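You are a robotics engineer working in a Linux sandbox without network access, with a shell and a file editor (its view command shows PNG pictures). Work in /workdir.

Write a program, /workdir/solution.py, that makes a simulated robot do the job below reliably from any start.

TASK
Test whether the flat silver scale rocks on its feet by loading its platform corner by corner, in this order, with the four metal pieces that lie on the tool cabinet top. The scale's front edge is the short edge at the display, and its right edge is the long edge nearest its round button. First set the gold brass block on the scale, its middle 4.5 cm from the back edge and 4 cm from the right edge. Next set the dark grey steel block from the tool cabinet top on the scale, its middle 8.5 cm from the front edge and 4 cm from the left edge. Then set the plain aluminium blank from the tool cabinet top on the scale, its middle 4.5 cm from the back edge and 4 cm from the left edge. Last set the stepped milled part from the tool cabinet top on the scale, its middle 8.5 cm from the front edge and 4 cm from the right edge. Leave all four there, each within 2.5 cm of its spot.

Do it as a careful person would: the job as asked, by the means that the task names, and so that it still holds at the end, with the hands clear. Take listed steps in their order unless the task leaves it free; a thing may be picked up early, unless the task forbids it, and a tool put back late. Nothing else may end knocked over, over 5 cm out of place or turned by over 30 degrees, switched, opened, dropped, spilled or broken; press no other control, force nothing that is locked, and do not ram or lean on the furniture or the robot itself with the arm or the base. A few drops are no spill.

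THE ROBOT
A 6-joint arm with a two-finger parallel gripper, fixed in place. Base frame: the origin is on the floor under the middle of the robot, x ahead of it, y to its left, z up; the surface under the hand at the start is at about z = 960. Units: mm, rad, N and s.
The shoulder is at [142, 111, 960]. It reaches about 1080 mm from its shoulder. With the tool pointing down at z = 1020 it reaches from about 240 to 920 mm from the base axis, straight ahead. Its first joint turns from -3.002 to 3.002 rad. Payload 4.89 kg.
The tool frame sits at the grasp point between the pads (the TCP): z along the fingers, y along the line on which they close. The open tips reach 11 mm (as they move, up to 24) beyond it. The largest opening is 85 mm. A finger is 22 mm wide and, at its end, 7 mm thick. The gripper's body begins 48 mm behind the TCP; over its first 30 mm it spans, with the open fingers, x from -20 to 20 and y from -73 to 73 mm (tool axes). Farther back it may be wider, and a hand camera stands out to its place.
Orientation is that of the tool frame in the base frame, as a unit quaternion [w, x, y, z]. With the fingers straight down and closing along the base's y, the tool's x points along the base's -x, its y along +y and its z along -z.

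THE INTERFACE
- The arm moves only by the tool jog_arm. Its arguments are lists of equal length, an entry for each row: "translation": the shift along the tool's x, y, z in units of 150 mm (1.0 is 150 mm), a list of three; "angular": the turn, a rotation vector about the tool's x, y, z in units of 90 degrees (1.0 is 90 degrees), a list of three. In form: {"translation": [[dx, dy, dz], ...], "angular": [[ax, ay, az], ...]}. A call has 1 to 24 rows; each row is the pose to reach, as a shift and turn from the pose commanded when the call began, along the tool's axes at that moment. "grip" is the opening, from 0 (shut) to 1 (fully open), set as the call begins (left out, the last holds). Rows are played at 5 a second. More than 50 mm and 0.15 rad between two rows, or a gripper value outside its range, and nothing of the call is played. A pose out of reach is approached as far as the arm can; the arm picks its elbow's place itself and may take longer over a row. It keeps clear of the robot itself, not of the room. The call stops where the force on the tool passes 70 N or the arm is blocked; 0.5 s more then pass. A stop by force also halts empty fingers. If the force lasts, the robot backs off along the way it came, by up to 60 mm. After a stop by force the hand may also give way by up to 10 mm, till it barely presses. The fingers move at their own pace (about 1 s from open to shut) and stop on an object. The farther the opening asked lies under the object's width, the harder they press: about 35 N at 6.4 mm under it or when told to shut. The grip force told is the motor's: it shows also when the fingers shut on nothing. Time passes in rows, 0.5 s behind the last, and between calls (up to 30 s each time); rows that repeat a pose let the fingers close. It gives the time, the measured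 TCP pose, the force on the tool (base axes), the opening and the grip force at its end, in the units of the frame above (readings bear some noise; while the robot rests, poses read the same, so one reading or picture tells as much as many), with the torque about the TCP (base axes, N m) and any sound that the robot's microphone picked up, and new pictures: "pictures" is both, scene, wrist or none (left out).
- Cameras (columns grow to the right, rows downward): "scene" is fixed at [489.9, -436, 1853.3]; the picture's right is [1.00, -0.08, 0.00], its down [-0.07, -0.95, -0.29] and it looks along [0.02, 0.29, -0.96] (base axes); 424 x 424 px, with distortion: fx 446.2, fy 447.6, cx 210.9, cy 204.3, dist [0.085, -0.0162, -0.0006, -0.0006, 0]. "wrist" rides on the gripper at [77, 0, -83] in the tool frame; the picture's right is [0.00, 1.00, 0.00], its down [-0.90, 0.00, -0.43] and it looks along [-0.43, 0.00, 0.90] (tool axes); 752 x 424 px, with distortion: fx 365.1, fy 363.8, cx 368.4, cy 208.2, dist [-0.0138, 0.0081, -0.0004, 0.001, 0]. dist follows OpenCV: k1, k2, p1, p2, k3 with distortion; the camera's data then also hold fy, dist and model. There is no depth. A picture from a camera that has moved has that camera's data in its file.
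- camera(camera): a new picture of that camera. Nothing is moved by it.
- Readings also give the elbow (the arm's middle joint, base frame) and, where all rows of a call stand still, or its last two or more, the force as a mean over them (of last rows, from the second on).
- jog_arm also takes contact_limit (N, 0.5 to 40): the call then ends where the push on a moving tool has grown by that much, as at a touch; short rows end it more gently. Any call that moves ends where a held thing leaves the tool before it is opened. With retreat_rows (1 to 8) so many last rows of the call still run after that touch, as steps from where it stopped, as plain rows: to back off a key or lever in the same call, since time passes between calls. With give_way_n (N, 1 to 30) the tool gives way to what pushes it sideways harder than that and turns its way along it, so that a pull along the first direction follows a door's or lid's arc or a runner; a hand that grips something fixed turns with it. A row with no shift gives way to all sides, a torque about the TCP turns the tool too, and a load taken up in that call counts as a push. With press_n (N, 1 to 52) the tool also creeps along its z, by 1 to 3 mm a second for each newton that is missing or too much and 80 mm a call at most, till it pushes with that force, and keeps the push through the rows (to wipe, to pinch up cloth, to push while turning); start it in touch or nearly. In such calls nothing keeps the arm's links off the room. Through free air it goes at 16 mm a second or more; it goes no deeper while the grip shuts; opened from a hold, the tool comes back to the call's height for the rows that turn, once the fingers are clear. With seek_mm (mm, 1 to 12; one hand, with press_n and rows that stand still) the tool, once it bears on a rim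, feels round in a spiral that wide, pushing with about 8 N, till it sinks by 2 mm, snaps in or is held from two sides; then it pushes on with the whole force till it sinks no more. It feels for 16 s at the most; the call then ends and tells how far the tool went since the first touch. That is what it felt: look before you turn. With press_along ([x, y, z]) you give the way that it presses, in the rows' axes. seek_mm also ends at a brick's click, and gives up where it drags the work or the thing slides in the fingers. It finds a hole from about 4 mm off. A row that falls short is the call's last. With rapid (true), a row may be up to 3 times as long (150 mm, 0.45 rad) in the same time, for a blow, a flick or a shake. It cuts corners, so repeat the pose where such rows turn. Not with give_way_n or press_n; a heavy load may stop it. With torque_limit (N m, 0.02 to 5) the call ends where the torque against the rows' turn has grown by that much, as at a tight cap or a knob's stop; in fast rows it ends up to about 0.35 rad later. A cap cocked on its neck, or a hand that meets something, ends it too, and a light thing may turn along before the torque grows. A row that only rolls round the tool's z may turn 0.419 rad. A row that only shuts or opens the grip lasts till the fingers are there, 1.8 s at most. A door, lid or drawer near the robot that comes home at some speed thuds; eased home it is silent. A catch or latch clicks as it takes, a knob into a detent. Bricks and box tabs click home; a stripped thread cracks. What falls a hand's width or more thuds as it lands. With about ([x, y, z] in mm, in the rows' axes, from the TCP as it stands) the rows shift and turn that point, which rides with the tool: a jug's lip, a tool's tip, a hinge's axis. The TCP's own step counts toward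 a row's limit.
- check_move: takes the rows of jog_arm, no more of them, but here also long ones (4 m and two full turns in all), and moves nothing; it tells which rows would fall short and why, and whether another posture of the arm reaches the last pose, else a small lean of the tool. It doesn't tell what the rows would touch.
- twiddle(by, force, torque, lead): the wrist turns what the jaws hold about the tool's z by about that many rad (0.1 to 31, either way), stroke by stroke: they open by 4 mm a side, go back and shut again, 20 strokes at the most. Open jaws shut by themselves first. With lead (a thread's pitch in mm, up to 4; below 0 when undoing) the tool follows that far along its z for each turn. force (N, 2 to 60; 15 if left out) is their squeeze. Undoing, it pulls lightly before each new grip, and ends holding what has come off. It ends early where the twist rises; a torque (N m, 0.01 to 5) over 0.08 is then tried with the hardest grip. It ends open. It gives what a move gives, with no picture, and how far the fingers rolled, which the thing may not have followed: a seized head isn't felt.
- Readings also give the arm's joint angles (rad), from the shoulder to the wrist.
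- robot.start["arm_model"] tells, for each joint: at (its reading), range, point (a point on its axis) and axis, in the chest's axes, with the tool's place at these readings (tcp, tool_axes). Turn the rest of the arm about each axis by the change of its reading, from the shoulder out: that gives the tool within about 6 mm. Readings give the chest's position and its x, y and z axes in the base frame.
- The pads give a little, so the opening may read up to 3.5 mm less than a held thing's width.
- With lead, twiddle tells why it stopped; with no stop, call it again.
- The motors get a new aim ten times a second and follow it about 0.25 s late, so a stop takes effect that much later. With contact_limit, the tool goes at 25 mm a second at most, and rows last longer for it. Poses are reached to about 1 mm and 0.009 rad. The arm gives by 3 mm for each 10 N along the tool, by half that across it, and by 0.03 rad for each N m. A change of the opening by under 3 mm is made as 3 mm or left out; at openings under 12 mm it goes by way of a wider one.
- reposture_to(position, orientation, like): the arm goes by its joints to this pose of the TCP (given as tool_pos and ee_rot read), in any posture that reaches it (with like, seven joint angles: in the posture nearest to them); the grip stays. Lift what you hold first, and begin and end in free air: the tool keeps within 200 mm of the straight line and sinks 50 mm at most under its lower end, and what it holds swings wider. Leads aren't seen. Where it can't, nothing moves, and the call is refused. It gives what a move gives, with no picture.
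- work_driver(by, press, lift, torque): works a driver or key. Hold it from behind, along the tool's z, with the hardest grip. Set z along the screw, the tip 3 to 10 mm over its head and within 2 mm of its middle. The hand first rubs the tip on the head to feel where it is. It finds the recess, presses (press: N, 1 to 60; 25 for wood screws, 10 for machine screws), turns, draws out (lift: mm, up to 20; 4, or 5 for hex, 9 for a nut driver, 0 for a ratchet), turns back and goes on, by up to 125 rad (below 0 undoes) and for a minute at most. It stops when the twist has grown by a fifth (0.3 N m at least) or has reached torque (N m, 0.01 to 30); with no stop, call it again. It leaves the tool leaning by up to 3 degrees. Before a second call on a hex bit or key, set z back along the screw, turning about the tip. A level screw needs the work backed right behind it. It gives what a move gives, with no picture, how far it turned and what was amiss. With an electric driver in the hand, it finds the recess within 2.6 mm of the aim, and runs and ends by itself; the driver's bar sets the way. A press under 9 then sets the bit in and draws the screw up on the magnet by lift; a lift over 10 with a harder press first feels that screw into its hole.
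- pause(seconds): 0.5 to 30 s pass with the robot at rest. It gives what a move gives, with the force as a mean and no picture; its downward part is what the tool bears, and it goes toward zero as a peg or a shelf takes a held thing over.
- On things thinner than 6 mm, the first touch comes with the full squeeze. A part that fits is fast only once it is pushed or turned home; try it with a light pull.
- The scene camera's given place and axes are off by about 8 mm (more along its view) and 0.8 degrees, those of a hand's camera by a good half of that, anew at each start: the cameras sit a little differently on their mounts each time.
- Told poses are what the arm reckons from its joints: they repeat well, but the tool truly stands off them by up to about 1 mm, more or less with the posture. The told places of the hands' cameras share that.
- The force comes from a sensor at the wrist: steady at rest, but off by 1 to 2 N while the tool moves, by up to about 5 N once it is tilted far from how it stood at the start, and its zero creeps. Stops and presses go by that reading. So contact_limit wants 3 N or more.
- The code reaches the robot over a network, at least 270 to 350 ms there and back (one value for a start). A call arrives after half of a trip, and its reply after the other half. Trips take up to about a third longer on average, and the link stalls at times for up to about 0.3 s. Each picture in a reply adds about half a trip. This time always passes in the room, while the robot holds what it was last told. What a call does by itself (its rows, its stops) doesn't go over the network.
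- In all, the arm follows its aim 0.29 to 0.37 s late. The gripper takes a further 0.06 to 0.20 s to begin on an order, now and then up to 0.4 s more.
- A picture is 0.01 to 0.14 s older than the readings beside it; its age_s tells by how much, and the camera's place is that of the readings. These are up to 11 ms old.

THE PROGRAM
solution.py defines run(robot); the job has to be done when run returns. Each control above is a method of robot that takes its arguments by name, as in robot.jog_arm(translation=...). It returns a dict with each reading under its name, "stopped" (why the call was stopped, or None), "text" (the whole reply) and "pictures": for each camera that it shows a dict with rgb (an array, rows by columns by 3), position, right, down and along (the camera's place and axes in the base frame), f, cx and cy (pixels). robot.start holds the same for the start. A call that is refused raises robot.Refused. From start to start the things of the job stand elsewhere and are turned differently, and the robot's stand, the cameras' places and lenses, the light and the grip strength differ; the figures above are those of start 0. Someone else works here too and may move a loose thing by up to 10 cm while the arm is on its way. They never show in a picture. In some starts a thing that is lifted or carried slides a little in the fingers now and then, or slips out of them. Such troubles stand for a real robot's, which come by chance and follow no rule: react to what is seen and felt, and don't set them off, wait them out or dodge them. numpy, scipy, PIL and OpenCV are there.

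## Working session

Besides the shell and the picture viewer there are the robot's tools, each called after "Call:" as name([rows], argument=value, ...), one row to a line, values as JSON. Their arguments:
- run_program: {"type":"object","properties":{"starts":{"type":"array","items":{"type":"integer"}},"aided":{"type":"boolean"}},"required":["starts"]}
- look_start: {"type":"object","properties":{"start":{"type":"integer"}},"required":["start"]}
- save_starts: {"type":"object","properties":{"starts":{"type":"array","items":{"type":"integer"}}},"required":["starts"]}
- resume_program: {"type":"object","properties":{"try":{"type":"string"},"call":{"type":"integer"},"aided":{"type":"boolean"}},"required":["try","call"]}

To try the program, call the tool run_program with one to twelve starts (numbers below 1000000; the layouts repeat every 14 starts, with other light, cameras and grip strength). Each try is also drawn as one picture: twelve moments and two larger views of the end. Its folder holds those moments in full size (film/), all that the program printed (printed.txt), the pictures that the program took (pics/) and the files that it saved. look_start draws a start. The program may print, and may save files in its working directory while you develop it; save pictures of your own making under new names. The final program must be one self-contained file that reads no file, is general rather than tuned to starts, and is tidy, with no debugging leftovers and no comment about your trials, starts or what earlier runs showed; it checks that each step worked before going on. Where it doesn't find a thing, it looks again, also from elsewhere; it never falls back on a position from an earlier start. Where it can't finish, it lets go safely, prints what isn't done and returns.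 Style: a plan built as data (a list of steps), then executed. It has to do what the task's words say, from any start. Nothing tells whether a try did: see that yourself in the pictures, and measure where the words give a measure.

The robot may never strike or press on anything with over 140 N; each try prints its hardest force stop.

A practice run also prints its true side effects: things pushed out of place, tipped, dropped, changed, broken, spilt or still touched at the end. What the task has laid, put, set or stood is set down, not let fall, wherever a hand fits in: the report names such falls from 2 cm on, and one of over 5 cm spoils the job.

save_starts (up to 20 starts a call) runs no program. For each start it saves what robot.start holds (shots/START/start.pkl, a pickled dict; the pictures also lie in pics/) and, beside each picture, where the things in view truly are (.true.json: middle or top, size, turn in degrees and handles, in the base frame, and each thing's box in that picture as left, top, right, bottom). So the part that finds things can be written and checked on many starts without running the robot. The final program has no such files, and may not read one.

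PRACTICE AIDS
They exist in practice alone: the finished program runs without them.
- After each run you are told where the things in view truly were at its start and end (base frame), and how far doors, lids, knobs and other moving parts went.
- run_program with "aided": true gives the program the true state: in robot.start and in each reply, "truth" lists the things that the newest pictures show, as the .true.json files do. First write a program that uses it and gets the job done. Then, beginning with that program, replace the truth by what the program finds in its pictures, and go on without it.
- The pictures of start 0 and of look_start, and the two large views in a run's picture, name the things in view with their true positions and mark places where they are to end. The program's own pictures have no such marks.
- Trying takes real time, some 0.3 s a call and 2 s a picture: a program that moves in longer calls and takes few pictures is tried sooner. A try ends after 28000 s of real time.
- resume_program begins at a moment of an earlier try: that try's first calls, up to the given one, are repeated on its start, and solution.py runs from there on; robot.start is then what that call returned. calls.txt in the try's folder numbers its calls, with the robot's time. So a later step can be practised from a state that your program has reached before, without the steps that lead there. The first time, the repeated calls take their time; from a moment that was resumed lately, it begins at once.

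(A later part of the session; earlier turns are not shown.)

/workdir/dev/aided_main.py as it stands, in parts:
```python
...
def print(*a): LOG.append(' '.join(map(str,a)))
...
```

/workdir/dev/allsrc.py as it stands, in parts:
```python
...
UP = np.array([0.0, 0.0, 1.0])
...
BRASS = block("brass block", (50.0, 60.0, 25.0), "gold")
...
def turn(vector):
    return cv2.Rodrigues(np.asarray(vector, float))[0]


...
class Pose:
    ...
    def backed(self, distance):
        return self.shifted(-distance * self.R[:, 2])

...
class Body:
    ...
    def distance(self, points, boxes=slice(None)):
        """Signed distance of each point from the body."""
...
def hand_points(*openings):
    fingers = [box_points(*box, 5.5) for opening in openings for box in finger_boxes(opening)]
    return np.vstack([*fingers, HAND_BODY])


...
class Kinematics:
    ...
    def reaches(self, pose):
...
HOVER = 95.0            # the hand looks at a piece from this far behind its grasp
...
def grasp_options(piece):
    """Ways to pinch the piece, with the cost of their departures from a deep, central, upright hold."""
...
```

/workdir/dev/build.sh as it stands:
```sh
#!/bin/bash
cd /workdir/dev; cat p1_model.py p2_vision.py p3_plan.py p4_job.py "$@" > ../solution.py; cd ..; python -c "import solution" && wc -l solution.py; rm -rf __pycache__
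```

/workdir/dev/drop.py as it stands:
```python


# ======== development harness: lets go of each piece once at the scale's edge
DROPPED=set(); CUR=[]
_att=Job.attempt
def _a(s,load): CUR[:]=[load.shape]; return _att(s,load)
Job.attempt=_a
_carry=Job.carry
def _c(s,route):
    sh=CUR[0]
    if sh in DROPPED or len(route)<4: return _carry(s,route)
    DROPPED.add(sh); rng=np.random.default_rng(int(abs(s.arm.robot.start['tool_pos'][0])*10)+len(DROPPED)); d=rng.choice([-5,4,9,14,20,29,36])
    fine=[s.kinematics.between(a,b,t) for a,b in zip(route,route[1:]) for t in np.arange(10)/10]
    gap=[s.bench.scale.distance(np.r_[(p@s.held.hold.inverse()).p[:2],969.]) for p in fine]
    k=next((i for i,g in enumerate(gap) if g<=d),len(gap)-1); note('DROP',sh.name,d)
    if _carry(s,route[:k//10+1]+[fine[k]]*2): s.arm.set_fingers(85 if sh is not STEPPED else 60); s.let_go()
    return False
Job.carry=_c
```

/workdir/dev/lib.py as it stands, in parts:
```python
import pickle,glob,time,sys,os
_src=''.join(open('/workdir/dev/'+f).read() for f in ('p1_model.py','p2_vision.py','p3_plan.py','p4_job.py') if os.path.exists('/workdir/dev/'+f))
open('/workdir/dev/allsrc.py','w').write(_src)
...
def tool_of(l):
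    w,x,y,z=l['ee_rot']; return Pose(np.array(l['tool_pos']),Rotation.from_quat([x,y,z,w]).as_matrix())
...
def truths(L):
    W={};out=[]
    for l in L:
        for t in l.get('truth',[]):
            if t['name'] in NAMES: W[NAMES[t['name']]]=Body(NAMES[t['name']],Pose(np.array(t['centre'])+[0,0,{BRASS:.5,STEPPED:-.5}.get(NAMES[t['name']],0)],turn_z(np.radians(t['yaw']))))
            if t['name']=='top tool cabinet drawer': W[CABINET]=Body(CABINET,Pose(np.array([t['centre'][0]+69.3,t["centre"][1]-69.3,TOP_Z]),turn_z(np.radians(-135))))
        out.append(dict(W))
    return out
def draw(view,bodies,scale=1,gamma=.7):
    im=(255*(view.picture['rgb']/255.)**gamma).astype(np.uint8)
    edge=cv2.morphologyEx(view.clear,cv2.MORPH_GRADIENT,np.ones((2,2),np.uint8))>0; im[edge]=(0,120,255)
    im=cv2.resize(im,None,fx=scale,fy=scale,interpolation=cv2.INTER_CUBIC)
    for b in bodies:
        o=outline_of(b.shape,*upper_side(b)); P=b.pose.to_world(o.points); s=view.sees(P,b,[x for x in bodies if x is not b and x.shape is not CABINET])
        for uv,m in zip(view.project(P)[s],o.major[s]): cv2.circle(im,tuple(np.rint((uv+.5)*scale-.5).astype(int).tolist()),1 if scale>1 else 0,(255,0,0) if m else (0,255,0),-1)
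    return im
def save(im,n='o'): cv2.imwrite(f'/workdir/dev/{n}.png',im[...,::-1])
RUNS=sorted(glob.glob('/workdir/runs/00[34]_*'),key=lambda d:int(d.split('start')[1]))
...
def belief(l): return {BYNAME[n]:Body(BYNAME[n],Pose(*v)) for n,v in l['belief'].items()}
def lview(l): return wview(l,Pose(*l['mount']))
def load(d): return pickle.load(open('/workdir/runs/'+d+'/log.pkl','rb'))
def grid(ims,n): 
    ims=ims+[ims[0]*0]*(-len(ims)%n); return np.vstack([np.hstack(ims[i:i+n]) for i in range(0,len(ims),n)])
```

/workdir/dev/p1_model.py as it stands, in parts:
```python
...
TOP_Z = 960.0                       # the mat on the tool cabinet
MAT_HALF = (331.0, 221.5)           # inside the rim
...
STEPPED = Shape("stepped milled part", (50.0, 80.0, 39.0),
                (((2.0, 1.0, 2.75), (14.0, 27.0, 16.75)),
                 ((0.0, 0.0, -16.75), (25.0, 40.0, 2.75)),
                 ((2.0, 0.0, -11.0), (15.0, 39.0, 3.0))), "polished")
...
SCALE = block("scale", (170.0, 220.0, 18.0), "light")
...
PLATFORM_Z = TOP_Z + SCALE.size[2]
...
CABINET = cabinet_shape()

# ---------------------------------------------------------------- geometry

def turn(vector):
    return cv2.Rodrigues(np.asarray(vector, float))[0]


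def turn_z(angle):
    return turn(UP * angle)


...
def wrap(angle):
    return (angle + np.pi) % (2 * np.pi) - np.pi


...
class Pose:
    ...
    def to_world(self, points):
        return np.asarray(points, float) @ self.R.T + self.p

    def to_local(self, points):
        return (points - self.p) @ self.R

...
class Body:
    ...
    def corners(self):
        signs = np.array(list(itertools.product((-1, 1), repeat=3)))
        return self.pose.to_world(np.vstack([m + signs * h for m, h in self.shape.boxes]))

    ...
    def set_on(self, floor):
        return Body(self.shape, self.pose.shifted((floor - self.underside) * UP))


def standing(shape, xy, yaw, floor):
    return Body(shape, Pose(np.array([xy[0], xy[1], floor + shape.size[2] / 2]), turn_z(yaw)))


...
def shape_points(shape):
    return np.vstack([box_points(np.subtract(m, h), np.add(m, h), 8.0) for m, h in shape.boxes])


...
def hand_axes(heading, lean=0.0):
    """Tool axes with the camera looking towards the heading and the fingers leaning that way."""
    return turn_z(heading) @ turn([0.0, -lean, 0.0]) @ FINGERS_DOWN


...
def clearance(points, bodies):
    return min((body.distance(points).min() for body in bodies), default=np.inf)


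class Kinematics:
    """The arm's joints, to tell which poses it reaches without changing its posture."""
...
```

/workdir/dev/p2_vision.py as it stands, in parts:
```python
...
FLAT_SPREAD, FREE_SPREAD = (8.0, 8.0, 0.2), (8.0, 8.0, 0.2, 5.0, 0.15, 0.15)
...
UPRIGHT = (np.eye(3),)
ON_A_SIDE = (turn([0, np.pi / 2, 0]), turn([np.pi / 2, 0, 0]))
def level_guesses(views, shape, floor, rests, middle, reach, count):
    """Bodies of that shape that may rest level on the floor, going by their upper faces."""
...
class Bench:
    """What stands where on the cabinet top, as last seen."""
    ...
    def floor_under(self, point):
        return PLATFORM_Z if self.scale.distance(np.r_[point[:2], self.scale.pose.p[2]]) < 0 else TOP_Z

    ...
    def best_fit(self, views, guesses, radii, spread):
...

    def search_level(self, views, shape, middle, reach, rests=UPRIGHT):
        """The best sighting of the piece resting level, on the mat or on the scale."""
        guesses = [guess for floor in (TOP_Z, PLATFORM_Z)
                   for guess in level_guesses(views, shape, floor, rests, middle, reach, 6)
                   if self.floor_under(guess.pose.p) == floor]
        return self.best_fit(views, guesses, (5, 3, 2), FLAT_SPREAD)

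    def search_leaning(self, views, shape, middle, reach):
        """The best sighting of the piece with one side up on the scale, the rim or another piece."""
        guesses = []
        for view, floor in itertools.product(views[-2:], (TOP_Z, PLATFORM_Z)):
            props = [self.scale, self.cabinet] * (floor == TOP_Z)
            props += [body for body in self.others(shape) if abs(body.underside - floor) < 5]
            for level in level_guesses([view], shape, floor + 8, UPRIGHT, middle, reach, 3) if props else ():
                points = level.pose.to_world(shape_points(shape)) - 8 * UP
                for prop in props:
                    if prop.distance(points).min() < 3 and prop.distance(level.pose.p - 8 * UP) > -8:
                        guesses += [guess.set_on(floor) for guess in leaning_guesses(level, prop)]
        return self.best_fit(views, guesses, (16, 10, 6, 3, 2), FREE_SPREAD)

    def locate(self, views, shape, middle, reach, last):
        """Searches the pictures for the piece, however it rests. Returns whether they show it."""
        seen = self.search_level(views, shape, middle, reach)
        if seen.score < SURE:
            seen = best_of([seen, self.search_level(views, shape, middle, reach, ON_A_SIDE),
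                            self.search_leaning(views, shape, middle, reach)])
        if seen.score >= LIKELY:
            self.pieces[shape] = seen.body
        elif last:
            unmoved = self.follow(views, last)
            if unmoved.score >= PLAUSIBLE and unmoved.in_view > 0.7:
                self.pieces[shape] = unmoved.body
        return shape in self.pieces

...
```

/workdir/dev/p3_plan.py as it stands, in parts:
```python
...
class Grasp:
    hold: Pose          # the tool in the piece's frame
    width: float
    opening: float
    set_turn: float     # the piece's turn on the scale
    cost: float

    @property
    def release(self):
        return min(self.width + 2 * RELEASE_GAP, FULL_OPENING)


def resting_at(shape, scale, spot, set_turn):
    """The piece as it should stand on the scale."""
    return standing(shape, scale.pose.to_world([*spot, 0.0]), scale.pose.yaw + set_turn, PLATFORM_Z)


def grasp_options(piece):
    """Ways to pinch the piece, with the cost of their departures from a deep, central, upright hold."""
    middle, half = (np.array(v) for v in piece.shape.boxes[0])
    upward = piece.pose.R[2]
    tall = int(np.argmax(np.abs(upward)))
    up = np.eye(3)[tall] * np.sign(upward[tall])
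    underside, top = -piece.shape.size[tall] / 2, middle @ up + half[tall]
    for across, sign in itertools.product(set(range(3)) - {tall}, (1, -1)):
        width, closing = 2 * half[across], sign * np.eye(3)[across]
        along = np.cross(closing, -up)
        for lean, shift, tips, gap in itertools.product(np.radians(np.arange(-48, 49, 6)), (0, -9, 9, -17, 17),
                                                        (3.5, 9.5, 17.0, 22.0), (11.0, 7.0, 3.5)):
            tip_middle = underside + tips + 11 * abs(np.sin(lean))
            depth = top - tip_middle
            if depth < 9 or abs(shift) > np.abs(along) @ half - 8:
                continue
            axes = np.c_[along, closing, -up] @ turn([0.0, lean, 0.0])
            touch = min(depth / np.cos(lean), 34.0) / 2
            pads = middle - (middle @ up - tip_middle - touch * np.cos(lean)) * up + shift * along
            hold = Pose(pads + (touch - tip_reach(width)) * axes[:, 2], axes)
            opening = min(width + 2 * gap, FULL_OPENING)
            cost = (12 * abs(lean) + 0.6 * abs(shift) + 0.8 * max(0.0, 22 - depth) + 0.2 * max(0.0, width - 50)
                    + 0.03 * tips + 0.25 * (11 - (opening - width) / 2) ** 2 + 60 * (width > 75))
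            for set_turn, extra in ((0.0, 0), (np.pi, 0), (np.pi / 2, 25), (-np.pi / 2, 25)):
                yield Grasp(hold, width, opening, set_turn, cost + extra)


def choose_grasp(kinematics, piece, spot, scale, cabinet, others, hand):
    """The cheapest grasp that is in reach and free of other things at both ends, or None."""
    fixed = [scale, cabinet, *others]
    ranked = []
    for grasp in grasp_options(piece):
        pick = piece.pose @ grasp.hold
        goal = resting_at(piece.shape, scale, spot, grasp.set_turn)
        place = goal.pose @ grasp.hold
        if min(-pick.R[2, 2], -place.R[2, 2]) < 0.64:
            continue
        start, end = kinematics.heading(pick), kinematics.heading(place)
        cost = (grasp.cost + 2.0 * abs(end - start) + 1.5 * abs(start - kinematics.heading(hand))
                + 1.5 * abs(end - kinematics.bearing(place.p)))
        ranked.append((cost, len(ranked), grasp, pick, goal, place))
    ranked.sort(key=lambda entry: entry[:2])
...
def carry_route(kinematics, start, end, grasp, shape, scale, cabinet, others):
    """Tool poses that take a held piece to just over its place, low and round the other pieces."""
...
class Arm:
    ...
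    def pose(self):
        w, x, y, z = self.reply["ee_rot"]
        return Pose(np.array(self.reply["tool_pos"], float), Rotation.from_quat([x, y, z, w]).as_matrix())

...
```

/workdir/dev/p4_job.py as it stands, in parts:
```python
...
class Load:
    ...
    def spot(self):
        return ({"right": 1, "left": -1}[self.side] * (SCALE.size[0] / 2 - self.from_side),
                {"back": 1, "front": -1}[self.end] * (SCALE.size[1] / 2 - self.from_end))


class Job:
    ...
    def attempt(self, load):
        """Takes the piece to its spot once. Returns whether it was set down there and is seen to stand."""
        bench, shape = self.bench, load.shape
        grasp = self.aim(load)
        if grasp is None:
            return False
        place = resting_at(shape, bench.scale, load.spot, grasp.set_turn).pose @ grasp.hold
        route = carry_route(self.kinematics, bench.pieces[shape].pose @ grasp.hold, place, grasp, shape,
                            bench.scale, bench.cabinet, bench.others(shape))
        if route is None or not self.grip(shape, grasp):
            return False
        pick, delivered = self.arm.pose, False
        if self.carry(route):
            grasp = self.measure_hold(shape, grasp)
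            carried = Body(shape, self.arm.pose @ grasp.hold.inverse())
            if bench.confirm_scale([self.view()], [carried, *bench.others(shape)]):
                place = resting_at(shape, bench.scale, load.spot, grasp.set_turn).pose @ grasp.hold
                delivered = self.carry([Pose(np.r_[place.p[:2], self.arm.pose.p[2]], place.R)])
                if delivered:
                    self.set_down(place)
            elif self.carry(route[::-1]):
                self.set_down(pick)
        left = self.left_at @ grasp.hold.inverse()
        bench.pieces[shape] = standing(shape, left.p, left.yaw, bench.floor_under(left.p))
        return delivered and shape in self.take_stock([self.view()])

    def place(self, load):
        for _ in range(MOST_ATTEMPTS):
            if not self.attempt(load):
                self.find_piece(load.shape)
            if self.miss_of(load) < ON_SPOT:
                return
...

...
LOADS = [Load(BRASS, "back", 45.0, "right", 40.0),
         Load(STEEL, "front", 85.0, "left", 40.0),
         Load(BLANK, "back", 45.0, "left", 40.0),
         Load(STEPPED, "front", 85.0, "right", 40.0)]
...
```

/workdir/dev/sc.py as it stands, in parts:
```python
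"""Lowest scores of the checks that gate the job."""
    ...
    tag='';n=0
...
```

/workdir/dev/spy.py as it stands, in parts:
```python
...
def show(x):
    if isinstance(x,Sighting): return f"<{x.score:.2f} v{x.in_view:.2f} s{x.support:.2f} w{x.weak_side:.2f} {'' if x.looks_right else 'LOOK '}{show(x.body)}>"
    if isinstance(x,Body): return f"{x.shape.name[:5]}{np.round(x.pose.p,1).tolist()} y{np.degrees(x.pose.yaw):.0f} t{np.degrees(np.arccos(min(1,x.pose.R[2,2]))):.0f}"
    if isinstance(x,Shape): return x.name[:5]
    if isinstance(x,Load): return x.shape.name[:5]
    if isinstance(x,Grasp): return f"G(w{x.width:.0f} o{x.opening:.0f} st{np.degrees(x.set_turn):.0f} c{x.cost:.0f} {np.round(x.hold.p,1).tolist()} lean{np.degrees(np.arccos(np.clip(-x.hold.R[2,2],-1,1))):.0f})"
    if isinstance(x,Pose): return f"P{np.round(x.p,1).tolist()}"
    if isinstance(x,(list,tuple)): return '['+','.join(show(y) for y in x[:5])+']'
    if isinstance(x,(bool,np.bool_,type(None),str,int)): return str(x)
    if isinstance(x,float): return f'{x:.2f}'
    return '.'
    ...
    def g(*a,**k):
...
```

```bash
cd /workdir/dev; python rep.py '007_*' | cut -c1-700; for d in ../runs/007_*; do echo $d; grep -E "DROP|search_leaning" $d/log.txt | head -12| cut -c1-130; done;  awk '/DROP steel/,/^#50 /' ../runs/007_start2/log.txt | grep -v "fe <\|confirm_scale\|None>\|follow [ab]\|follow step" | cut -c1-150 | head -40
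```

```text
007_start2 calls 72 miss inf inf inf inf | 18:find_piece brass; 41:search_leaning steel; 41:find_piece steel; 41:choose_grasp!; 41:aim steel!; 43:search_leaning steel; 43:find_piece steel; 43:choose_grasp!; 43:aim steel!; 45:search_leaning steel; 45:find_piece steel; 45:choose_grasp!; 45:aim steel!; 47:search_leaning steel; 47:find_piece steel; 47:choose_grasp!; 47:aim steel!; 49:search_leaning steel; 49:find_piece steel; 49:choose_grasp!; 49:aim steel!; 51:search_leaning steel; 51:find_piece steel; 51:choose_grasp!; 51:aim steel!; 53:search_leaning steel; 53:find_piece steel; 53:choose_grasp!; 53:aim steel!; 55:search_leaning steel; 55:find_piece steel; 55:choose_grasp!; 55:aim steel!; 57:s
007_start3 calls 108 miss 0.36 0.62 0.68 1.28 | 8:still_there brass!; 9:grip brass!; 11:find_piece brass; 22:find_piece brass; 45:find_piece steel; 70:search_leaning alumi; 70:find_piece alumi; 93:search_leaning stepp; 93:find_piece stepp
007_start4 calls 102 miss 0.81 0.26 1.09 0.64 | 17:find_piece brass; 40:search_leaning steel; 40:find_piece steel; 64:search_leaning alumi; 64:find_piece alumi; 87:find_piece stepp
../runs/007_start2
DROP brass block 20
DROP steel block 9
  search_leaning steel -> <0.15 v1.00 s0.20 w0.00 steel[540.6, -227.2, 975.0] y136 t12> (1.0s)
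  search_leaning steel -> <0.00 v0.00 s0.00 w0.00 LOOK None> 
  search_leaning steel -> <0.00 v1.00 s0.61 w0.01 LOOK steel[617.2, -319.2, 971.0] y46 t11> (1.8s)
  search_leaning steel -> <0.00 v1.00 s0.60 w0.01 LOOK steel[617.7, -319.6, 969.2] y46 t7> (1.6s)
  search_leaning steel -> <0.16 v1.00 s0.20 w0.01 steel[641.3, -444.7, 996.8] y52 t15> (1.5s)
  search_leaning steel -> <0.00 v0.00 s0.00 w0.00 LOOK None> (1.3s)
  search_leaning steel -> <0.06 v0.83 s0.07 w0.00 steel[528.7, -210.4, 980.2] y1 t11> (1.2s)
  search_leaning steel -> <0.00 v0.00 s0.00 w0.00 LOOK None> (1.1s)
  search_leaning steel -> <0.12 v1.00 s0.11 w0.05 steel[651.4, -428.5, 987.2] y46 t34> 
  search_leaning steel -> <0.00 v0.00 s0.00 w0.00 LOOK None> (1.1s)
../runs/007_start3
DROP brass block 20
DROP steel block 14
DROP aluminium blank 36
  search_leaning alumi -> <0.78 v1.00 s0.89 w0.63 alumi[469.0, -287.7, 990.1] y47 t14> (3.4s)
DROP stepped milled part 20
  search_leaning stepp -> <0.85 v0.93 s0.92 w0.83 stepp[683.3, -315.5, 988.2] y44 t24> (10.8s)
../runs/007_start4
DROP brass block 14
DROP steel block 9
  search_leaning steel -> <0.91 v1.00 s0.96 w0.87 steel[647.0, -280.0, 980.7] y66 t18> (2.1s)
DROP aluminium blank 20
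  search_leaning alumi -> <0.85 v1.00 s0.93 w0.75 alumi[433.0, -260.5, 990.8] y45 t16> (3.2s)
DROP stepped milled part 29
DROP steel block 9
#35 attempt/carry jog_arm t 129.2 [617.2, -163.4, 1023.5] F [0.4, 0.2, -5.9] w 49.9  
#36 attempt/carry jog_arm t 132.2 [603.0, -329.1, 1025.0] F [0.7, 0.8, -5.8] w 49.9  
 carry -> True 
#37 attempt jog_arm t 134.6 [602.5, -329.3, 1025.1] F [0.5, 0.1, -0.3] w 85.1  
#38 attempt jog_arm t 136.8 [602.6, -329.1, 1025.2] F [1.1, 1.3, 0.0] w 62.4  
#39 attempt jog_arm t 139.3 [603.1, -329.6, 1140.3] F [0.4, 0.2, -0.2] w 62.4  
attempt steel -> False (1.9s)
#40 find_piece jog_arm t 142.2 [599.9, -301.2, 1169.7] F [0.3, 0.3, -0.4] w 85.1  
#41 find_piece jog_arm t 146.3 [574.5, -327.9, 1169.0] F [0.3, 0.6, -0.2] w 85.1  
  search_level steel -> <0.94 v1.00 s0.99 w0.98 steel[617.5, -313.1, 985.0] y45 t90> 
  search_leaning steel -> <0.15 v1.00 s0.20 w0.00 steel[540.6, -227.2, 975.0] y136 t12> (1.0s)
 locate steel -> True (2.3s)
find_piece steel -> None (2.7s)
miss_of steel -> inf 
  choose_grasp -> None (2.6s)
 aim steel -> None (2.6s)
attempt steel -> False (2.6s)
#42 find_piece jog_arm t 155.4 [615.0, -285.7, 1169.2] F [0.2, 0.2, -0.4] w 85.1  
#43 find_piece jog_arm t 159.4 [590.7, -311.2, 1170.3] F [0.5, 0.2, -0.5] w 85.1  
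  search_level steel -> <0.96 v1.00 s0.99 w0.99 steel[617.5, -313.1, 985.0] y45 t90> 
 locate steel -> True (2.3s)
find_piece steel -> None (2.8s)
miss_of steel -> inf 
  choose_grasp -> None (3.2s)
 aim steel -> None (3.2s)
attempt steel -> False (3.2s)
#44 find_piece jog_arm t 169.3 [613.9, -285.7, 1169.4] F [0.5, -0.1, -0.7] w 85.1  
#45 find_piece jog_arm t 173.4 [590.1, -311.3, 1169.5] F [0.7, 0.6, -0.5] w 85.1  
  search_level steel -> <0.92 v1.00 s0.96 w0.92 steel[617.5, -313.2, 985.0] y45 t90> 
  search_leaning steel -> <0.00 v1.00 s0.61 w0.01 LOOK steel[617.2, -319.2, 971.0] y46 t11> (1.8s)
 locate steel -> True (2.9s)
find_piece steel -> None (3.3s)
miss_of steel -> inf 
  choose_grasp -> None (3.1s)
 aim steel -> None (3.1s)
attempt steel -> False (3.1s)
#46 find_piece jog_arm t 183.6 [614.8, -285.9, 1169.5] F [0.5, 0.1, -0.1] w 85.1  
#47 find_piece jog_arm t 187.8 [590.3, -311.4, 1169.5] F [0.6, 0.3, -0.4] w 85.1  
  search_level steel -> <0.95 v1.00 s0.99 w0.97 steel[617.5, -313.0, 985.0] y45 t90> 
```

```bash
cd /workdir/dev; python - <<'E'
s=open('p3_plan.py').read()
s=s.replace("    set_turn: float     # the piece's turn on the scale\n","    set_axes: np.ndarray    # the piece's axes in the scale's frame as it is set down\n")
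s=s.replace("    hold: Pose          # the tool","    hold: Pose              # the tool")
a=s.index('def resting_at');b=s.index('def grasp_options')
s=s[:a]+'''def resting_at(shape, scale, spot, grasp):
    """The piece as it touches down on its spot."""
    return Body(shape, scale.pose @ Pose(np.r_[spot, 0.0], grasp.set_axes)).set_on(PLATFORM_Z)


'''+s[b:]
s=s.replace('''    """Ways to pinch the piece, with the cost of their departures from a deep, central, upright hold."""
''','''    """Ways to pinch the piece, with the cost of their departures from a deep, central, upright hold.

    A piece that lies on a side is turned so far towards flat that it settles flat when it is let go.
    """
''')
s=s.replace('''            touch = min(depth / np.cos(lean), 34.0) / 2
''','''            touch = min(depth / np.cos(lean), 34.0, 2 * np.abs(along) @ half / max(abs(np.sin(lean)), 0.1)) / 2
''')
s=s.replace('''            for set_turn, extra in ((0.0, 0), (np.pi, 0), (np.pi / 2, 25), (-np.pi / 2, 25)):
                yield Grasp(hold, width, opening, set_turn, cost + extra)
''','''            for set_lean, quarter in itertools.product((-lean,) if tall == 2 else (-0.8, -0.6, 0.25, 0.42), range(4)):
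                set_axes = hand_axes(quarter * np.pi / 2, set_lean) @ axes.T
                flatness = set_axes[2, 2] if piece.shape is STEPPED else abs(set_axes[2, 2])
                if flatness > 0.85:
                    crosswise = abs(set_axes[1, 1]) < 0.5
                    yield Grasp(hold, width, opening, set_axes, cost + 25 * crosswise + 200 * (1 - flatness))
''')
s=s.replace("goal = resting_at(piece.shape, scale, spot, grasp.set_turn)","goal = resting_at(piece.shape, scale, spot, grasp)")
open('p3_plan.py','w').write(s)
s=open('p4_job.py').read()
s=s.replace("load.spot, grasp.set_turn)","load.spot, grasp)")
open('p4_job.py','w').write(s)
s=open('spy.py').read()
s=s.replace("st{np.degrees(x.set_turn):.0f}","st{np.degrees(np.arctan2(x.set_axes[1,0],x.set_axes[0,0])):.0f}/{np.degrees(np.arccos(min(1,abs(x.set_axes[2,2])))):.0f}")
open('spy.py','w').write(s)
s=open('p1_model.py').read()
s=s.replace('''        signs = np.array(list(itertools.product((-1, 1), repeat=3)))
        return self.pose.to_world(np.vstack([m + signs * h for m, h in self.shape.boxes]))''','''        return self.pose.to_world(np.vstack([m + CORNER_SIGNS * h for m, h in self.shape.boxes]))''')
s=s.replace('''# ---------------------------------------------------------------- geometry

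''','''# ---------------------------------------------------------------- geometry

CORNER_SIGNS = np.array(list(itertools.product((-1, 1), repeat=3)))


''')
open('p1_model.py','w').write(s)
E
cat > mc.py <<'E'
from lib import *
from multiprocessing import Pool
import collections
cv2.setNumThreads(1)
SP={l.shape:l.spot for l in LOADS};ORDER=[l.shape for l in LOADS]
def one(a):
    d,kind,seed=a;rng=np.random.default_rng(seed)
    L=pickle.load(open(d+'/log.pkl','rb'));T=truths(L)[4];K=Kinematics(L[0]);cab,sc=T[CABINET],T[SCALE];out=[];hand=tool_of(L[2])
    for k,sh in enumerate(ORDER):
        others=[standing(s,sc.pose.to_world([*SP[s],0]),sc.pose.yaw,PLATFORM_Z) for s in ORDER[:k]]+[T[s] for s in ORDER[k+1:]]
        for _ in range(300):
            if kind=='moved':
                a=rng.uniform(0,7);b=standing(sh,T[sh].pose.p[:2]+rng.uniform(40,100)*np.array([np.cos(a),np.sin(a)]),T[sh].pose.yaw+rng.uniform(-.5,.5),TOP_Z)
            elif kind=='edge':
                b=standing(sh,sc.pose.to_world([85+rng.uniform(25,45),rng.uniform(-70,130),0]),sc.pose.yaw+rng.normal()*.3,TOP_Z)
            elif kind=='lying':
                b=Body(sh,Pose(sc.pose.to_world([85+rng.uniform(20,45),rng.uniform(-70,100),0]),turn_z(sc.pose.yaw+rng.normal()*.2)@ON_A_SIDE[0])).set_on(TOP_Z)
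            elif kind=='onscale':
                b=standing(sh,sc.pose.to_world([rng.uniform(-80,80),rng.uniform(-40,105),0]),sc.pose.yaw+rng.normal()*.15,PLATFORM_Z)
            P=b.pose.to_world(shape_points(sh))
            if clearance(P,[cab,*others]+[sc]*(kind!='onscale'))>(5 if kind!='edge' else 1) and (np.abs(cab.pose.to_local(P)[:,:2])<MAT_HALF).all(): break
        else: continue
        t0=time.time();g=choose_grasp(K,b,SP[sh],sc,cab,others,hand);r=None
        if g: r=carry_route(K,b.pose@g.hold,resting_at(sh,sc,SP[sh],g).pose@g.hold,g,sh,sc,cab,others)
        out.append((kind,sh.name[:5],'ok' if r else 'noroute' if g else 'nograsp',d[-6:],cab.pose.to_local(b.pose.p)[:2].round().tolist(),round(float(np.degrees(wrap(b.pose.yaw-sc.pose.yaw)))),round(float(clearance(P,[cab,*others]))),round(time.time()-t0,1),g and (g.width,round(float(g.cost)))))
    return out
if __name__=='__main__':
    R=sum(Pool(2).map(one,[(d,k,100*i+j) for k in sys.argv[2:] for i,d in enumerate(RUNS) for j in range(int(sys.argv[1]))],1),[])
    print(sorted(collections.Counter(r[:3] for r in R).items()),'max time',max(r[7] for r in R))
    bad=[r for r in R if r[2]!='ok']
    for r in bad[::max(1,len(bad)//14)]: print(*r)
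E
time python mc.py 2 moved edge lying onscale
```

```text
Still running in the background as job /tmp/bash_jobs.1000/183baba3fd70 (pid 2753).
```

```bash
cat /tmp/bash_jobs.1000/183baba3fd70/stdout /tmp/bash_jobs.1000/183baba3fd70/stderr
```

```text
[(('edge', 'alumi', 'ok'), 28), (('edge', 'brass', 'ok'), 28), (('edge', 'steel', 'ok'), 28), (('edge', 'stepp', 'ok'), 28), (('lying', 'alumi', 'ok'), 28), (('lying', 'brass', 'ok'), 28), (('lying', 'steel', 'ok'), 28), (('lying', 'stepp', 'nograsp'), 28), (('moved', 'alumi', 'ok'), 28), (('moved', 'brass', 'ok'), 28), (('moved', 'steel', 'ok'), 28), (('moved', 'stepp', 'ok'), 28), (('onscale', 'alumi', 'ok'), 28), (('onscale', 'brass', 'ok'), 28), (('onscale', 'steel', 'ok'), 28), (('onscale', 'stepp', 'ok'), 28)] max time 14.3
lying stepp nograsp start0 [-28.0, -65.0] 0 39 5.0 None
lying stepp nograsp start1 [-21.0, -19.0] -15 31 4.5 None
lying stepp nograsp start2 [-18.0, -51.0] 5 25 5.1 None
lying stepp nograsp start3 [-19.0, 36.0] -10 38 5.8 None
lying stepp nograsp start4 [-13.0, -85.0] 9 24 5.0 None
lying stepp nograsp start5 [-19.0, -3.0] -4 30 5.0 None
lying stepp nograsp start6 [-28.0, 80.0] -31 83 6.1 None
lying stepp nograsp start7 [-17.0, 30.0] 10 26 5.2 None
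lying stepp nograsp start8 [-47.0, 5.0] -5 47 6.3 None
lying stepp nograsp start9 [-22.0, 18.0] 6 56 8.8 None
lying stepp nograsp tart10 [-12.0, 30.0] 0 38 7.0 None
lying stepp nograsp tart11 [-21.0, -5.0] 14 23 7.1 None
lying stepp nograsp tart12 [-29.0, 47.0] 10 51 5.9 None
lying stepp nograsp tart13 [-24.0, -111.0] 2 34 6.8 None

real	17m19.892s
user	30m53.066s
sys	0m30.733s
```

```bash
cd /workdir/dev; sed -i 's/rng.choice(\[-5,4,9,14,20,29,36\])/rng.choice([-4,3,6,9,9,11])/' drop.py; ./build.sh spy.py drop.py
```

```text
1531 solution.py
```

Call:
run_program(starts=[2,5,6,8], aided=true)

```text
start 2: the program ran to its end; ended at 381 s after 108 calls; force stops 0; side effects: none; picture: runs/008_start2/film.png
truly, at the start (base frame, mm): brass block middle [677.0, -250.0, 972.0], turned 12.0 degrees; parts scale pan top [504.0, -363.0, 978.0], turned 45.0 degrees; steel block middle [616.0, -163.0, 970.0], turned 45.0 degrees; aluminium blank middle [805.0, -224.0, 980.0], turned 45.0 degrees; unchecked part middle [689.0, -55.0, 980.0], turned 45.0 degrees; parts scale middle [517.0, -375.0, 969.0], turned 45.0 degrees; parts scale tare button middle [617.0, -397.0, 979.0], slid to -0.0 (shut 0.0, open 2.0); top tool cabinet drawer middle [509.0, -226.0, 872.0], slid to 0.0 (shut 0.0, open 375.0)
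truly, at the end (base frame, mm): brass block middle [503.0, -299.0, 990.0], turned 45.0 degrees; parts scale pan top [504.0, -363.0, 978.0], turned 45.0 degrees; steel block middle [502.0, -424.0, 988.0], turned 45.0 degrees; aluminium blank middle [439.0, -361.0, 998.0], turned 45.0 degrees; unchecked part middle [567.0, -362.0, 998.0], turned 45.0 degrees; parts scale middle [517.0, -375.0, 969.0], turned 45.0 degrees; top tool cabinet drawer middle [509.0, -226.0, 872.0], slid to 0.0 (shut 0.0, open 375.0); parts scale tare button middle [617.0, -397.0, 979.0], slid to -0.0 (shut 0.0, open 2.0)
truly, parts that move: parts scale tare button slides from 0 (shut) to 2 (open) mm: -0 at the start, -0 to -0 on the way, -0 at the end; top tool cabinet drawer slides from 0 (shut) to 375 (open) mm: 0 at the start, 0 to 0 on the way, 0 at the end
Done: the four pieces stand on their spots.

start 5: the program ran to its end; ended at 535 s after 113 calls; force stops 0; side effects: part unchecked tipped; unchecked part was let fall 4 cm into its place; picture: runs/008_start5/film.png
truly, at the start (base frame, mm): brass block middle [796.0, -221.0, 972.0], turned -5.0 degrees; parts scale pan top [612.0, -330.0, 978.0], turned 45.0 degrees; steel block middle [732.0, -149.0, 970.0], turned 85.0 degrees; aluminium blank middle [969.0, -152.0, 980.0], turned 45.0 degrees; unchecked part middle [787.0, -73.0, 980.0], turned 45.0 degrees; parts scale middle [625.0, -342.0, 969.0], turned 45.0 degrees; parts scale tare button middle [725.0, -364.0, 979.0], slid to -0.0 (shut 0.0, open 2.0); top tool cabinet drawer middle [615.0, -190.0, 872.0], slid to 0.0 (shut 0.0, open 375.0)
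truly, at the end (base frame, mm): brass block middle [610.0, -266.0, 990.0], turned 45.0 degrees; parts scale pan top [612.0, -330.0, 978.0], turned 45.0 degrees; steel block middle [610.0, -393.0, 988.0], turned 44.0 degrees; aluminium blank middle [546.0, -328.0, 998.0], turned 45.0 degrees; unchecked part middle [741.0, -268.0, 981.0], turned -141.0 degrees; parts scale middle [625.0, -342.0, 969.0], turned 45.0 degrees; parts scale tare button middle [725.0, -364.0, 979.0], slid to -0.0 (shut 0.0, open 2.0); top tool cabinet drawer middle [615.0, -190.0, 872.0], slid to 0.0 (shut 0.0, open 375.0)
truly, parts that move: parts scale tare button slides from 0 (shut) to 2 (open) mm: -0 at the start, -0 to -0 on the way, -0 at the end; top tool cabinet drawer slides from 0 (shut) to 375 (open) mm: 0 at the start, 0 to 0 on the way, 0 at the end
Stopped: the stepped milled part wasn't found.
Not done: set the stepped milled part on the scale, front right; check that all four are on their spots; move the hand clear.

start 6: the program ran to its end; ended at 330 s after 101 calls; force stops 0; side effects: none; picture: runs/008_start6/film.png
truly, at the start (base frame, mm): brass block middle [646.0, -206.0, 972.0], turned -177.0 degrees; parts scale pan top [469.0, -328.0, 978.0], turned 45.0 degrees; steel block middle [565.0, -113.0, 970.0], turned -71.0 degrees; aluminium blank middle [735.0, -144.0, 980.0], turned 45.0 degrees; unchecked part middle [690.0, -47.0, 980.0], turned 45.0 degrees; parts scale middle [482.0, -341.0, 969.0], turned 45.0 degrees; parts scale tare button middle [582.0, -363.0, 979.0], slid to -0.0 (shut 0.0, open 2.0); top tool cabinet drawer middle [473.0, -190.0, 872.0], slid to 0.0 (shut 0.0, open 375.0)
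truly, at the end (base frame, mm): brass block middle [469.0, -264.0, 990.0], turned -135.0 degrees; parts scale pan top [469.0, -328.0, 978.0], turned 45.0 degrees; steel block middle [468.0, -391.0, 988.0], turned -135.0 degrees; aluminium blank middle [404.0, -326.0, 998.0], turned 45.0 degrees; unchecked part middle [532.0, -326.0, 998.0], turned 45.0 degrees; parts scale middle [482.0, -341.0, 969.0], turned 45.0 degrees; top tool cabinet drawer middle [473.0, -190.0, 872.0], slid to 0.0 (shut 0.0, open 375.0); parts scale tare button middle [582.0, -363.0, 979.0], slid to -0.0 (shut 0.0, open 2.0)
truly, parts that move: parts scale tare button slides from 0 (shut) to 2 (open) mm: -0 at the start, -0 to -0 on the way, -0 at the end; top tool cabinet drawer slides from 0 (shut) to 375 (open) mm: 0 at the start, 0 to 0 on the way, 0 at the end
Done: the four pieces stand on their spots.

start 8: the program ran to its end; ended at 332 s after 97 calls; force stops 0; side effects: brass tipped; picture: runs/008_start8/film.png
truly, at the start (base frame, mm): brass block middle [757.0, -191.0, 972.0], turned 41.0 degrees; parts scale pan top [530.0, -291.0, 978.0], turned 45.0 degrees; steel block middle [640.0, -103.0, 970.0], turned 82.0 degrees; aluminium blank middle [911.0, -141.0, 980.0], turned 45.0 degrees; unchecked part middle [754.0, -36.0, 980.0], turned 45.0 degrees; parts scale middle [542.0, -303.0, 969.0], turned 45.0 degrees; parts scale tare button middle [642.0, -325.0, 979.0], slid to -0.0 (shut 0.0, open 2.0); top tool cabinet drawer middle [544.0, -190.0, 872.0], slid to 0.0 (shut 0.0, open 375.0)
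truly, at the end (base frame, mm): brass block middle [526.0, -228.0, 990.0], turned -135.0 degrees; parts scale pan top [530.0, -291.0, 978.0], turned 45.0 degrees; steel block middle [529.0, -353.0, 988.0], turned 45.0 degrees; aluminium blank middle [464.0, -289.0, 998.0], turned 45.0 degrees; unchecked part middle [592.0, -289.0, 998.0], turned 45.0 degrees; parts scale middle [542.0, -303.0, 969.0], turned 45.0 degrees; parts scale tare button middle [642.0, -325.0, 979.0], slid to -0.0 (shut 0.0, open 2.0); top tool cabinet drawer middle [544.0, -190.0, 872.0], slid to 0.0 (shut 0.0, open 375.0)
truly, parts that move: parts scale tare button slides from 0 (shut) to 2 (open) mm: -0 at the start, -0 to -0 on the way, -0 at the end; top tool cabinet drawer slides from 0 (shut) to 375 (open) mm: 0 at the start, 0 to 0 on the way, 0 at the end
Done: the four pieces stand on their spots.
```

```bash
cd /workdir/dev; for d in ../runs/008_*; do echo $d; grep -E "DROP|search_leaning.*<0\.[6-9]|search_level.*<0\.[6-9].*t90|aim.*/[1-9]|miss_of.*> [0-9]" $d/log.txt | cut -c1-100 | sed 's/ v[0-9.]* s[0-9.]* w[0-9.]*//; s/^ *//' | tr '\n' ';'; echo; done; cat > t15.py <<'E'
from lib import *
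L=load('008_start5');i=[k for k,l in enumerate(L) if l['tag']=='find_piece'];i=[k for k in i if k>85][:2]
print([t for t in L[i[0]]['truth'] if 'unchecked' in t['name']])
ims=[draw(lview(L[k]),[]) for k in i]
L=load('008_start8');i=[k for k,l in enumerate(L) if 'wrist' in l.get('pictures',{}) and k>14][:6]
for k in i: print(k,L[k]['tag'],[(t['centre'],t['tilt'],t['yaw']) for t in L[k]['truth'] if 'brass' in t['name']])
ims+=[draw(lview(L[k]),[]) for k in (i[2],i[-1])]
save(grid(ims,2))
E
python t15.py
```

```text
../runs/008_start2
DROP brass block 9;miss_of brass -> 0.80 ;DROP steel block 6;search_leaning steel -> <0.93 steel[610.9, -316.6, 979.1] y45 t23> (2.4s);miss_of steel -> 0.56 ;DROP aluminium blank 11;search_leaning alumi -> <0.85 alumi[399.6, -304.1, 991.5] y45 t18> (3.8s);miss_of alumi -> 0.70 ;DROP stepped milled part 9;search_leaning stepp -> <0.92 stepp[610.0, -314.9, 989.8] y48 t27> (12.5s);miss_of stepp -> 0.68 ;miss_of brass -> 0.77 ;miss_of steel -> 1.34 ;miss_of alumi -> 0.28 ;miss_of stepp -> 0.52 ;
../runs/008_start5
DROP brass block 9;search_leaning brass -> <0.96 brass[675.2, -234.6, 980.8] y46 t21> (2.7s);miss_of brass -> 0.60 ;DROP steel block 11;miss_of steel -> 1.42 ;DROP aluminium blank 3;search_leaning alumi -> <0.81 alumi[499.9, -275.9, 991.5] y45 t18> (3.5s);miss_of alumi -> 1.89 ;DROP stepped milled part 3;
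../runs/008_start6
DROP brass block 9;miss_of brass -> 0.78 ;DROP steel block 9;miss_of steel -> 1.23 ;DROP aluminium blank 3;miss_of alumi -> 0.43 ;DROP stepped milled part -4;miss_of stepp -> 35.14 ;miss_of stepp -> 1.30 ;miss_of brass -> 0.47 ;miss_of steel -> 0.76 ;miss_of alumi -> 1.08 ;miss_of stepp -> 1.37 ;
../runs/008_start8
DROP brass block 6;search_level brass -> <0.96 brass[597.9, -201.9, 985.0] y51 t90> (1.3s);aim brass -> G(w60 o82 st180/14 c15 [-18.8, 0.0, -2.9] lean120) (4.1s);miss_of brass -> 2.87 ;DROP steel block 9;miss_of steel -> 0.50 ;DROP aluminium blank 9;miss_of alumi -> 0.69 ;DROP stepped milled part 9;miss_of stepp -> 0.12 ;miss_of brass -> 3.37 ;miss_of steel -> 0.38 ;miss_of alumi -> 0.35 ;miss_of stepp -> 0.45 ;
[{'name': 'unchecked part', 'centre': [741.0, -268.0, 981.0], 'size': [50.0, 80.0, 39.0], 'yaw': -141.0, 'tilt': 105, 'foot_top_z': [951.0, 1010.0]}]
15 attempt [([598.0, -203.0, 985.0], 90, 1.0)]
16 find_piece [([598.0, -203.0, 985.0], 90, 1.0)]
17 find_piece [([598.0, -203.0, 985.0], 90, 1.0)]
18 attempt/aim [([598.0, -203.0, 985.0], 90, 1.0)]
19 attempt/grip [([598.0, -203.0, 985.0], 90, 1.0)]
20 attempt/grip [([598.0, -203.0, 985.0], 90, 1.0)]
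```

View /workdir/dev/o.png

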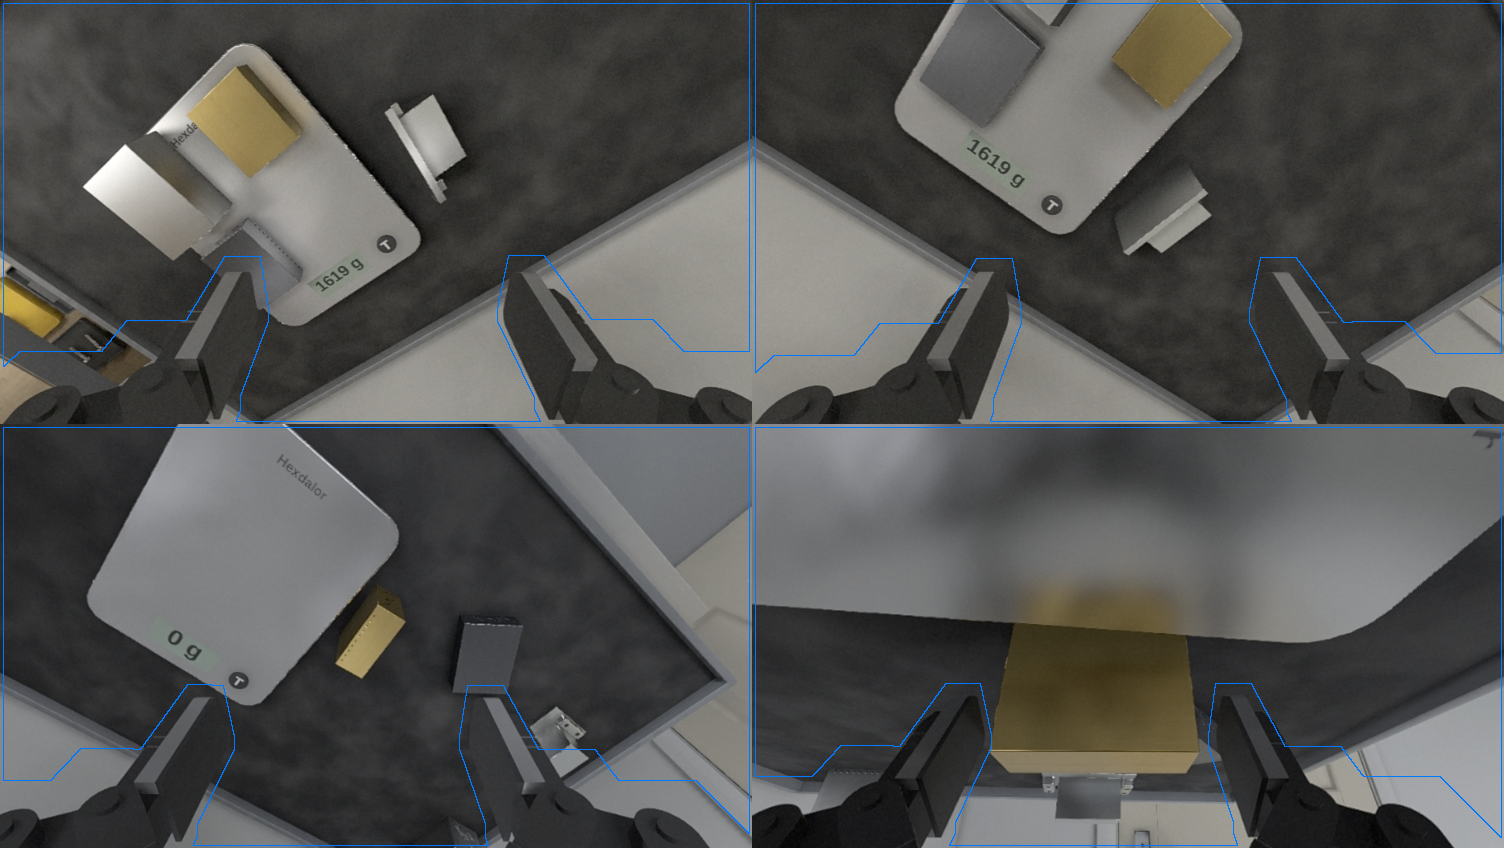

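```bash
cd /workdir/dev; python - <<'E'
s=open('p3_plan.py').read()
s=s.replace('''                flatness = set_axes[2, 2] if piece.shape is STEPPED else abs(set_axes[2, 2])
                if flatness > 0.85:
                    crosswise = abs(set_axes[1, 1]) < 0.5
                    yield Grasp(hold, width, opening, set_axes, cost + 25 * crosswise + 200 * (1 - flatness))
''','''                flatness, crosswise = set_axes[2, 2], abs(set_axes[1, 1]) < 0.5
                if flatness > 0.85:
                    yield Grasp(hold, width, opening, set_axes, cost + 25 * crosswise + 200 * (1 - flatness))
''')
s=s.replace("(-0.8, -0.6, 0.25, 0.42)","(-0.6, -0.42, 0.42, 0.6, 0.8)")
s=s.replace("np.abs(along) @ half - 8:","np.abs(along) @ half - 7:")
open('p3_plan.py','w').write(s)
s=open('p2_vision.py').read()
a=s.index('    def search_level(');b=s.index('    def search_leaning(')
s=s[:a]+'''    def resting_guesses(self, views, shape, rests, middle, reach):
        return [guess for floor in (TOP_Z, PLATFORM_Z)
                for guess in level_guesses(views, shape, floor, rests, middle, reach, 6)
                if self.floor_under(guess.pose.p) == floor]

    def search_upright(self, views, shape, middle, reach):
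        """The best sighting of the piece standing on the mat or on the scale."""
        return self.best_fit(views, self.resting_guesses(views, shape, UPRIGHT, middle, reach), (5, 3, 2), FLAT_SPREAD)

    def search_lying(self, views, shape, middle, reach):
        """The best sighting of the piece on a side. Having rolled off the scale, its top faces away from that."""
        guesses = self.resting_guesses(views, shape, ON_A_SIDE, middle, reach)
        if shape is STEPPED:
            tilted = [Body(shape, guess.pose @ Pose(np.zeros(3), turn(0.26 * np.cross(guess.pose.R[2], UP))))
                      .set_on(guess.underside) for guess in guesses]
            return self.best_fit(views, tilted, (12, 7, 4, 2), FREE_SPREAD)
        for number, guess in enumerate(guesses):
            top, underside = self.scale.distance(guess.pose.to_world([UP, -UP]))
            if top < underside:
                guesses[number] = Body(shape, Pose(guess.pose.p, turn_z(np.pi) @ guess.pose.R))
        return self.best_fit(views, guesses, (5, 3, 2), FLAT_SPREAD)

'''+s[b:]
s=s.replace("self.search_level(views, shape, middle, reach, ON_A_SIDE)","self.search_lying(views, shape, middle, reach)").replace("search_level","search_upright")
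open('p2_vision.py','w').write(s)
for f in ('p4_job.py','sc.py'):
    s=open(f).read().replace("search_level","search_upright");open(f,'w').write(s)
s=open('spy.py').read().replace("search_level","search_upright search_lying");open('spy.py','w').write(s)
s=open('lib.py').read()+'''
def bench_of(l,without=None):
    B=belief(l);b=Bench();b.cabinet=B.pop(CABINET);b.scale=B.pop(SCALE);b.pieces={k:v for k,v in B.items() if k is not without};return b
def sh_(s): return s.body and (round(float(s.score),2),round(float(s.in_view),2),s.body.pose.p.round(1).tolist(),round(float(np.degrees(np.arccos(s.body.pose.R[2,2])))),s.body.pose.R[:2,2].round(2).tolist())
''';open('lib.py','w').write(s)
E
cat > t15.py <<'E'
from lib import *
L=load('008_start5');I=[k for k,l in enumerate(L) if l['tag']=='find_piece' and k>85];ims=[]
for idx in (I[:2],I[2:6],I[6:9]):
    V=[lview(L[k]) for k in idx];b=bench_of(L[idx[-1]],STEPPED);t0=time.time()
    s=b.search_lying(V,STEPPED,np.array([720,-290,980.]),150);print(sh_(s),time.time()-t0)
    if s.body and not ims:
        ims=[draw(v,[s.body]) for v in V];g=choose_grasp(Kinematics(L[0]),s.body,LOADS[3].spot,b.scale,b.cabinet,b.others(STEPPED),tool_of(L[I[1]]));print(g)
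save(grid(ims,2))
L=load('008_start8');V=[lview(L[k]) for k in (16,17)];b=bench_of(L[17],BRASS)
s=b.search_lying(V,BRASS,np.array([590,-220,980.]),150);print(sh_(s),b.scale.pose.p)
g=choose_grasp(Kinematics(L[0]),s.body,LOADS[0].spot,b.scale,b.cabinet,b.others(BRASS),tool_of(L[17]));print(g)
E
python t15.py
```

```text
(0.92, 0.81, [740.1, -268.9, 981.0], 105, [0.76, 0.6]) 1.6991543769836426
None
(0.87, 0.97, [740.0, -268.9, 980.4], 104, [0.76, 0.61]) 2.123469352722168
(0.88, 0.97, [740.1, -268.7, 981.0], 104, [0.76, 0.6]) 4.110259532928467
(0.96, 1.0, [597.9, -201.9, 985.0], 90, [0.62, 0.78]) [ 542.3 -302.8  969. ]
Grasp(hold=Pose(p=array([-18.8,   0. ,   2.9]), R=array([[-0.5,  0. ,  0.9],
       [ 0. ,  1. ,  0. ],
       [-0.9,  0. , -0.5]])), width=np.float64(60.0), opening=np.float64(82.0), set_axes=array([[ 1. ,  0. ,  0.2],
       [ 0. ,  1. ,  0. ],
       [-0.2,  0. ,  1. ]]), cost=np.float64(15.022794716765905))
```

```bash
cd /workdir/dev; cat > t15.py <<'E'
from lib import *
import collections
L=load('008_start5');I=[k for k,l in enumerate(L) if l['tag']=='find_piece' and k>85]
V=[lview(L[k]) for k in I[:2]];b=bench_of(L[I[1]],STEPPED);piece=b.search_lying(V,STEPPED,np.array([720,-290,980.]),150).body;K=Kinematics(L[0]);C=collections.Counter();others=b.others(STEPPED)
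for g in grasp_options(piece):
    pick=piece.pose@g.hold;goal=resting_at(STEPPED,b.scale,LOADS[3].spot,g);place=goal.pose@g.hold
    taking=pick.to_world(hand_points(g.opening,g.width));leaving=place.to_world(hand_points(g.release,g.width))
    r=('lean' if min(-pick.R[2,2],-place.R[2,2])<.64 else 'own' if piece.distance(taking,slice(1,None)).min()<2.5 else 'mat' if taking[:,2].min()<TOP_Z+2.5 else 'room' if clearance(taking,[b.scale,b.cabinet,*others])<1.5 else 'platform' if b.scale.distance(leaving).min()<2.5 else 'room2' if clearance(leaving,[b.cabinet,*others])<1.5 else 'reach' if not all(K.reaches(p) for p in (pick,place,pick.backed(HOVER),place.backed(HOVER))) else 'ok')
    C[r]+=1
print(C)
E
python t15.py
```

```text
Counter({'lean': 1620, 'own': 708, 'mat': 132, 'reach': 126, 'room2': 42})
```

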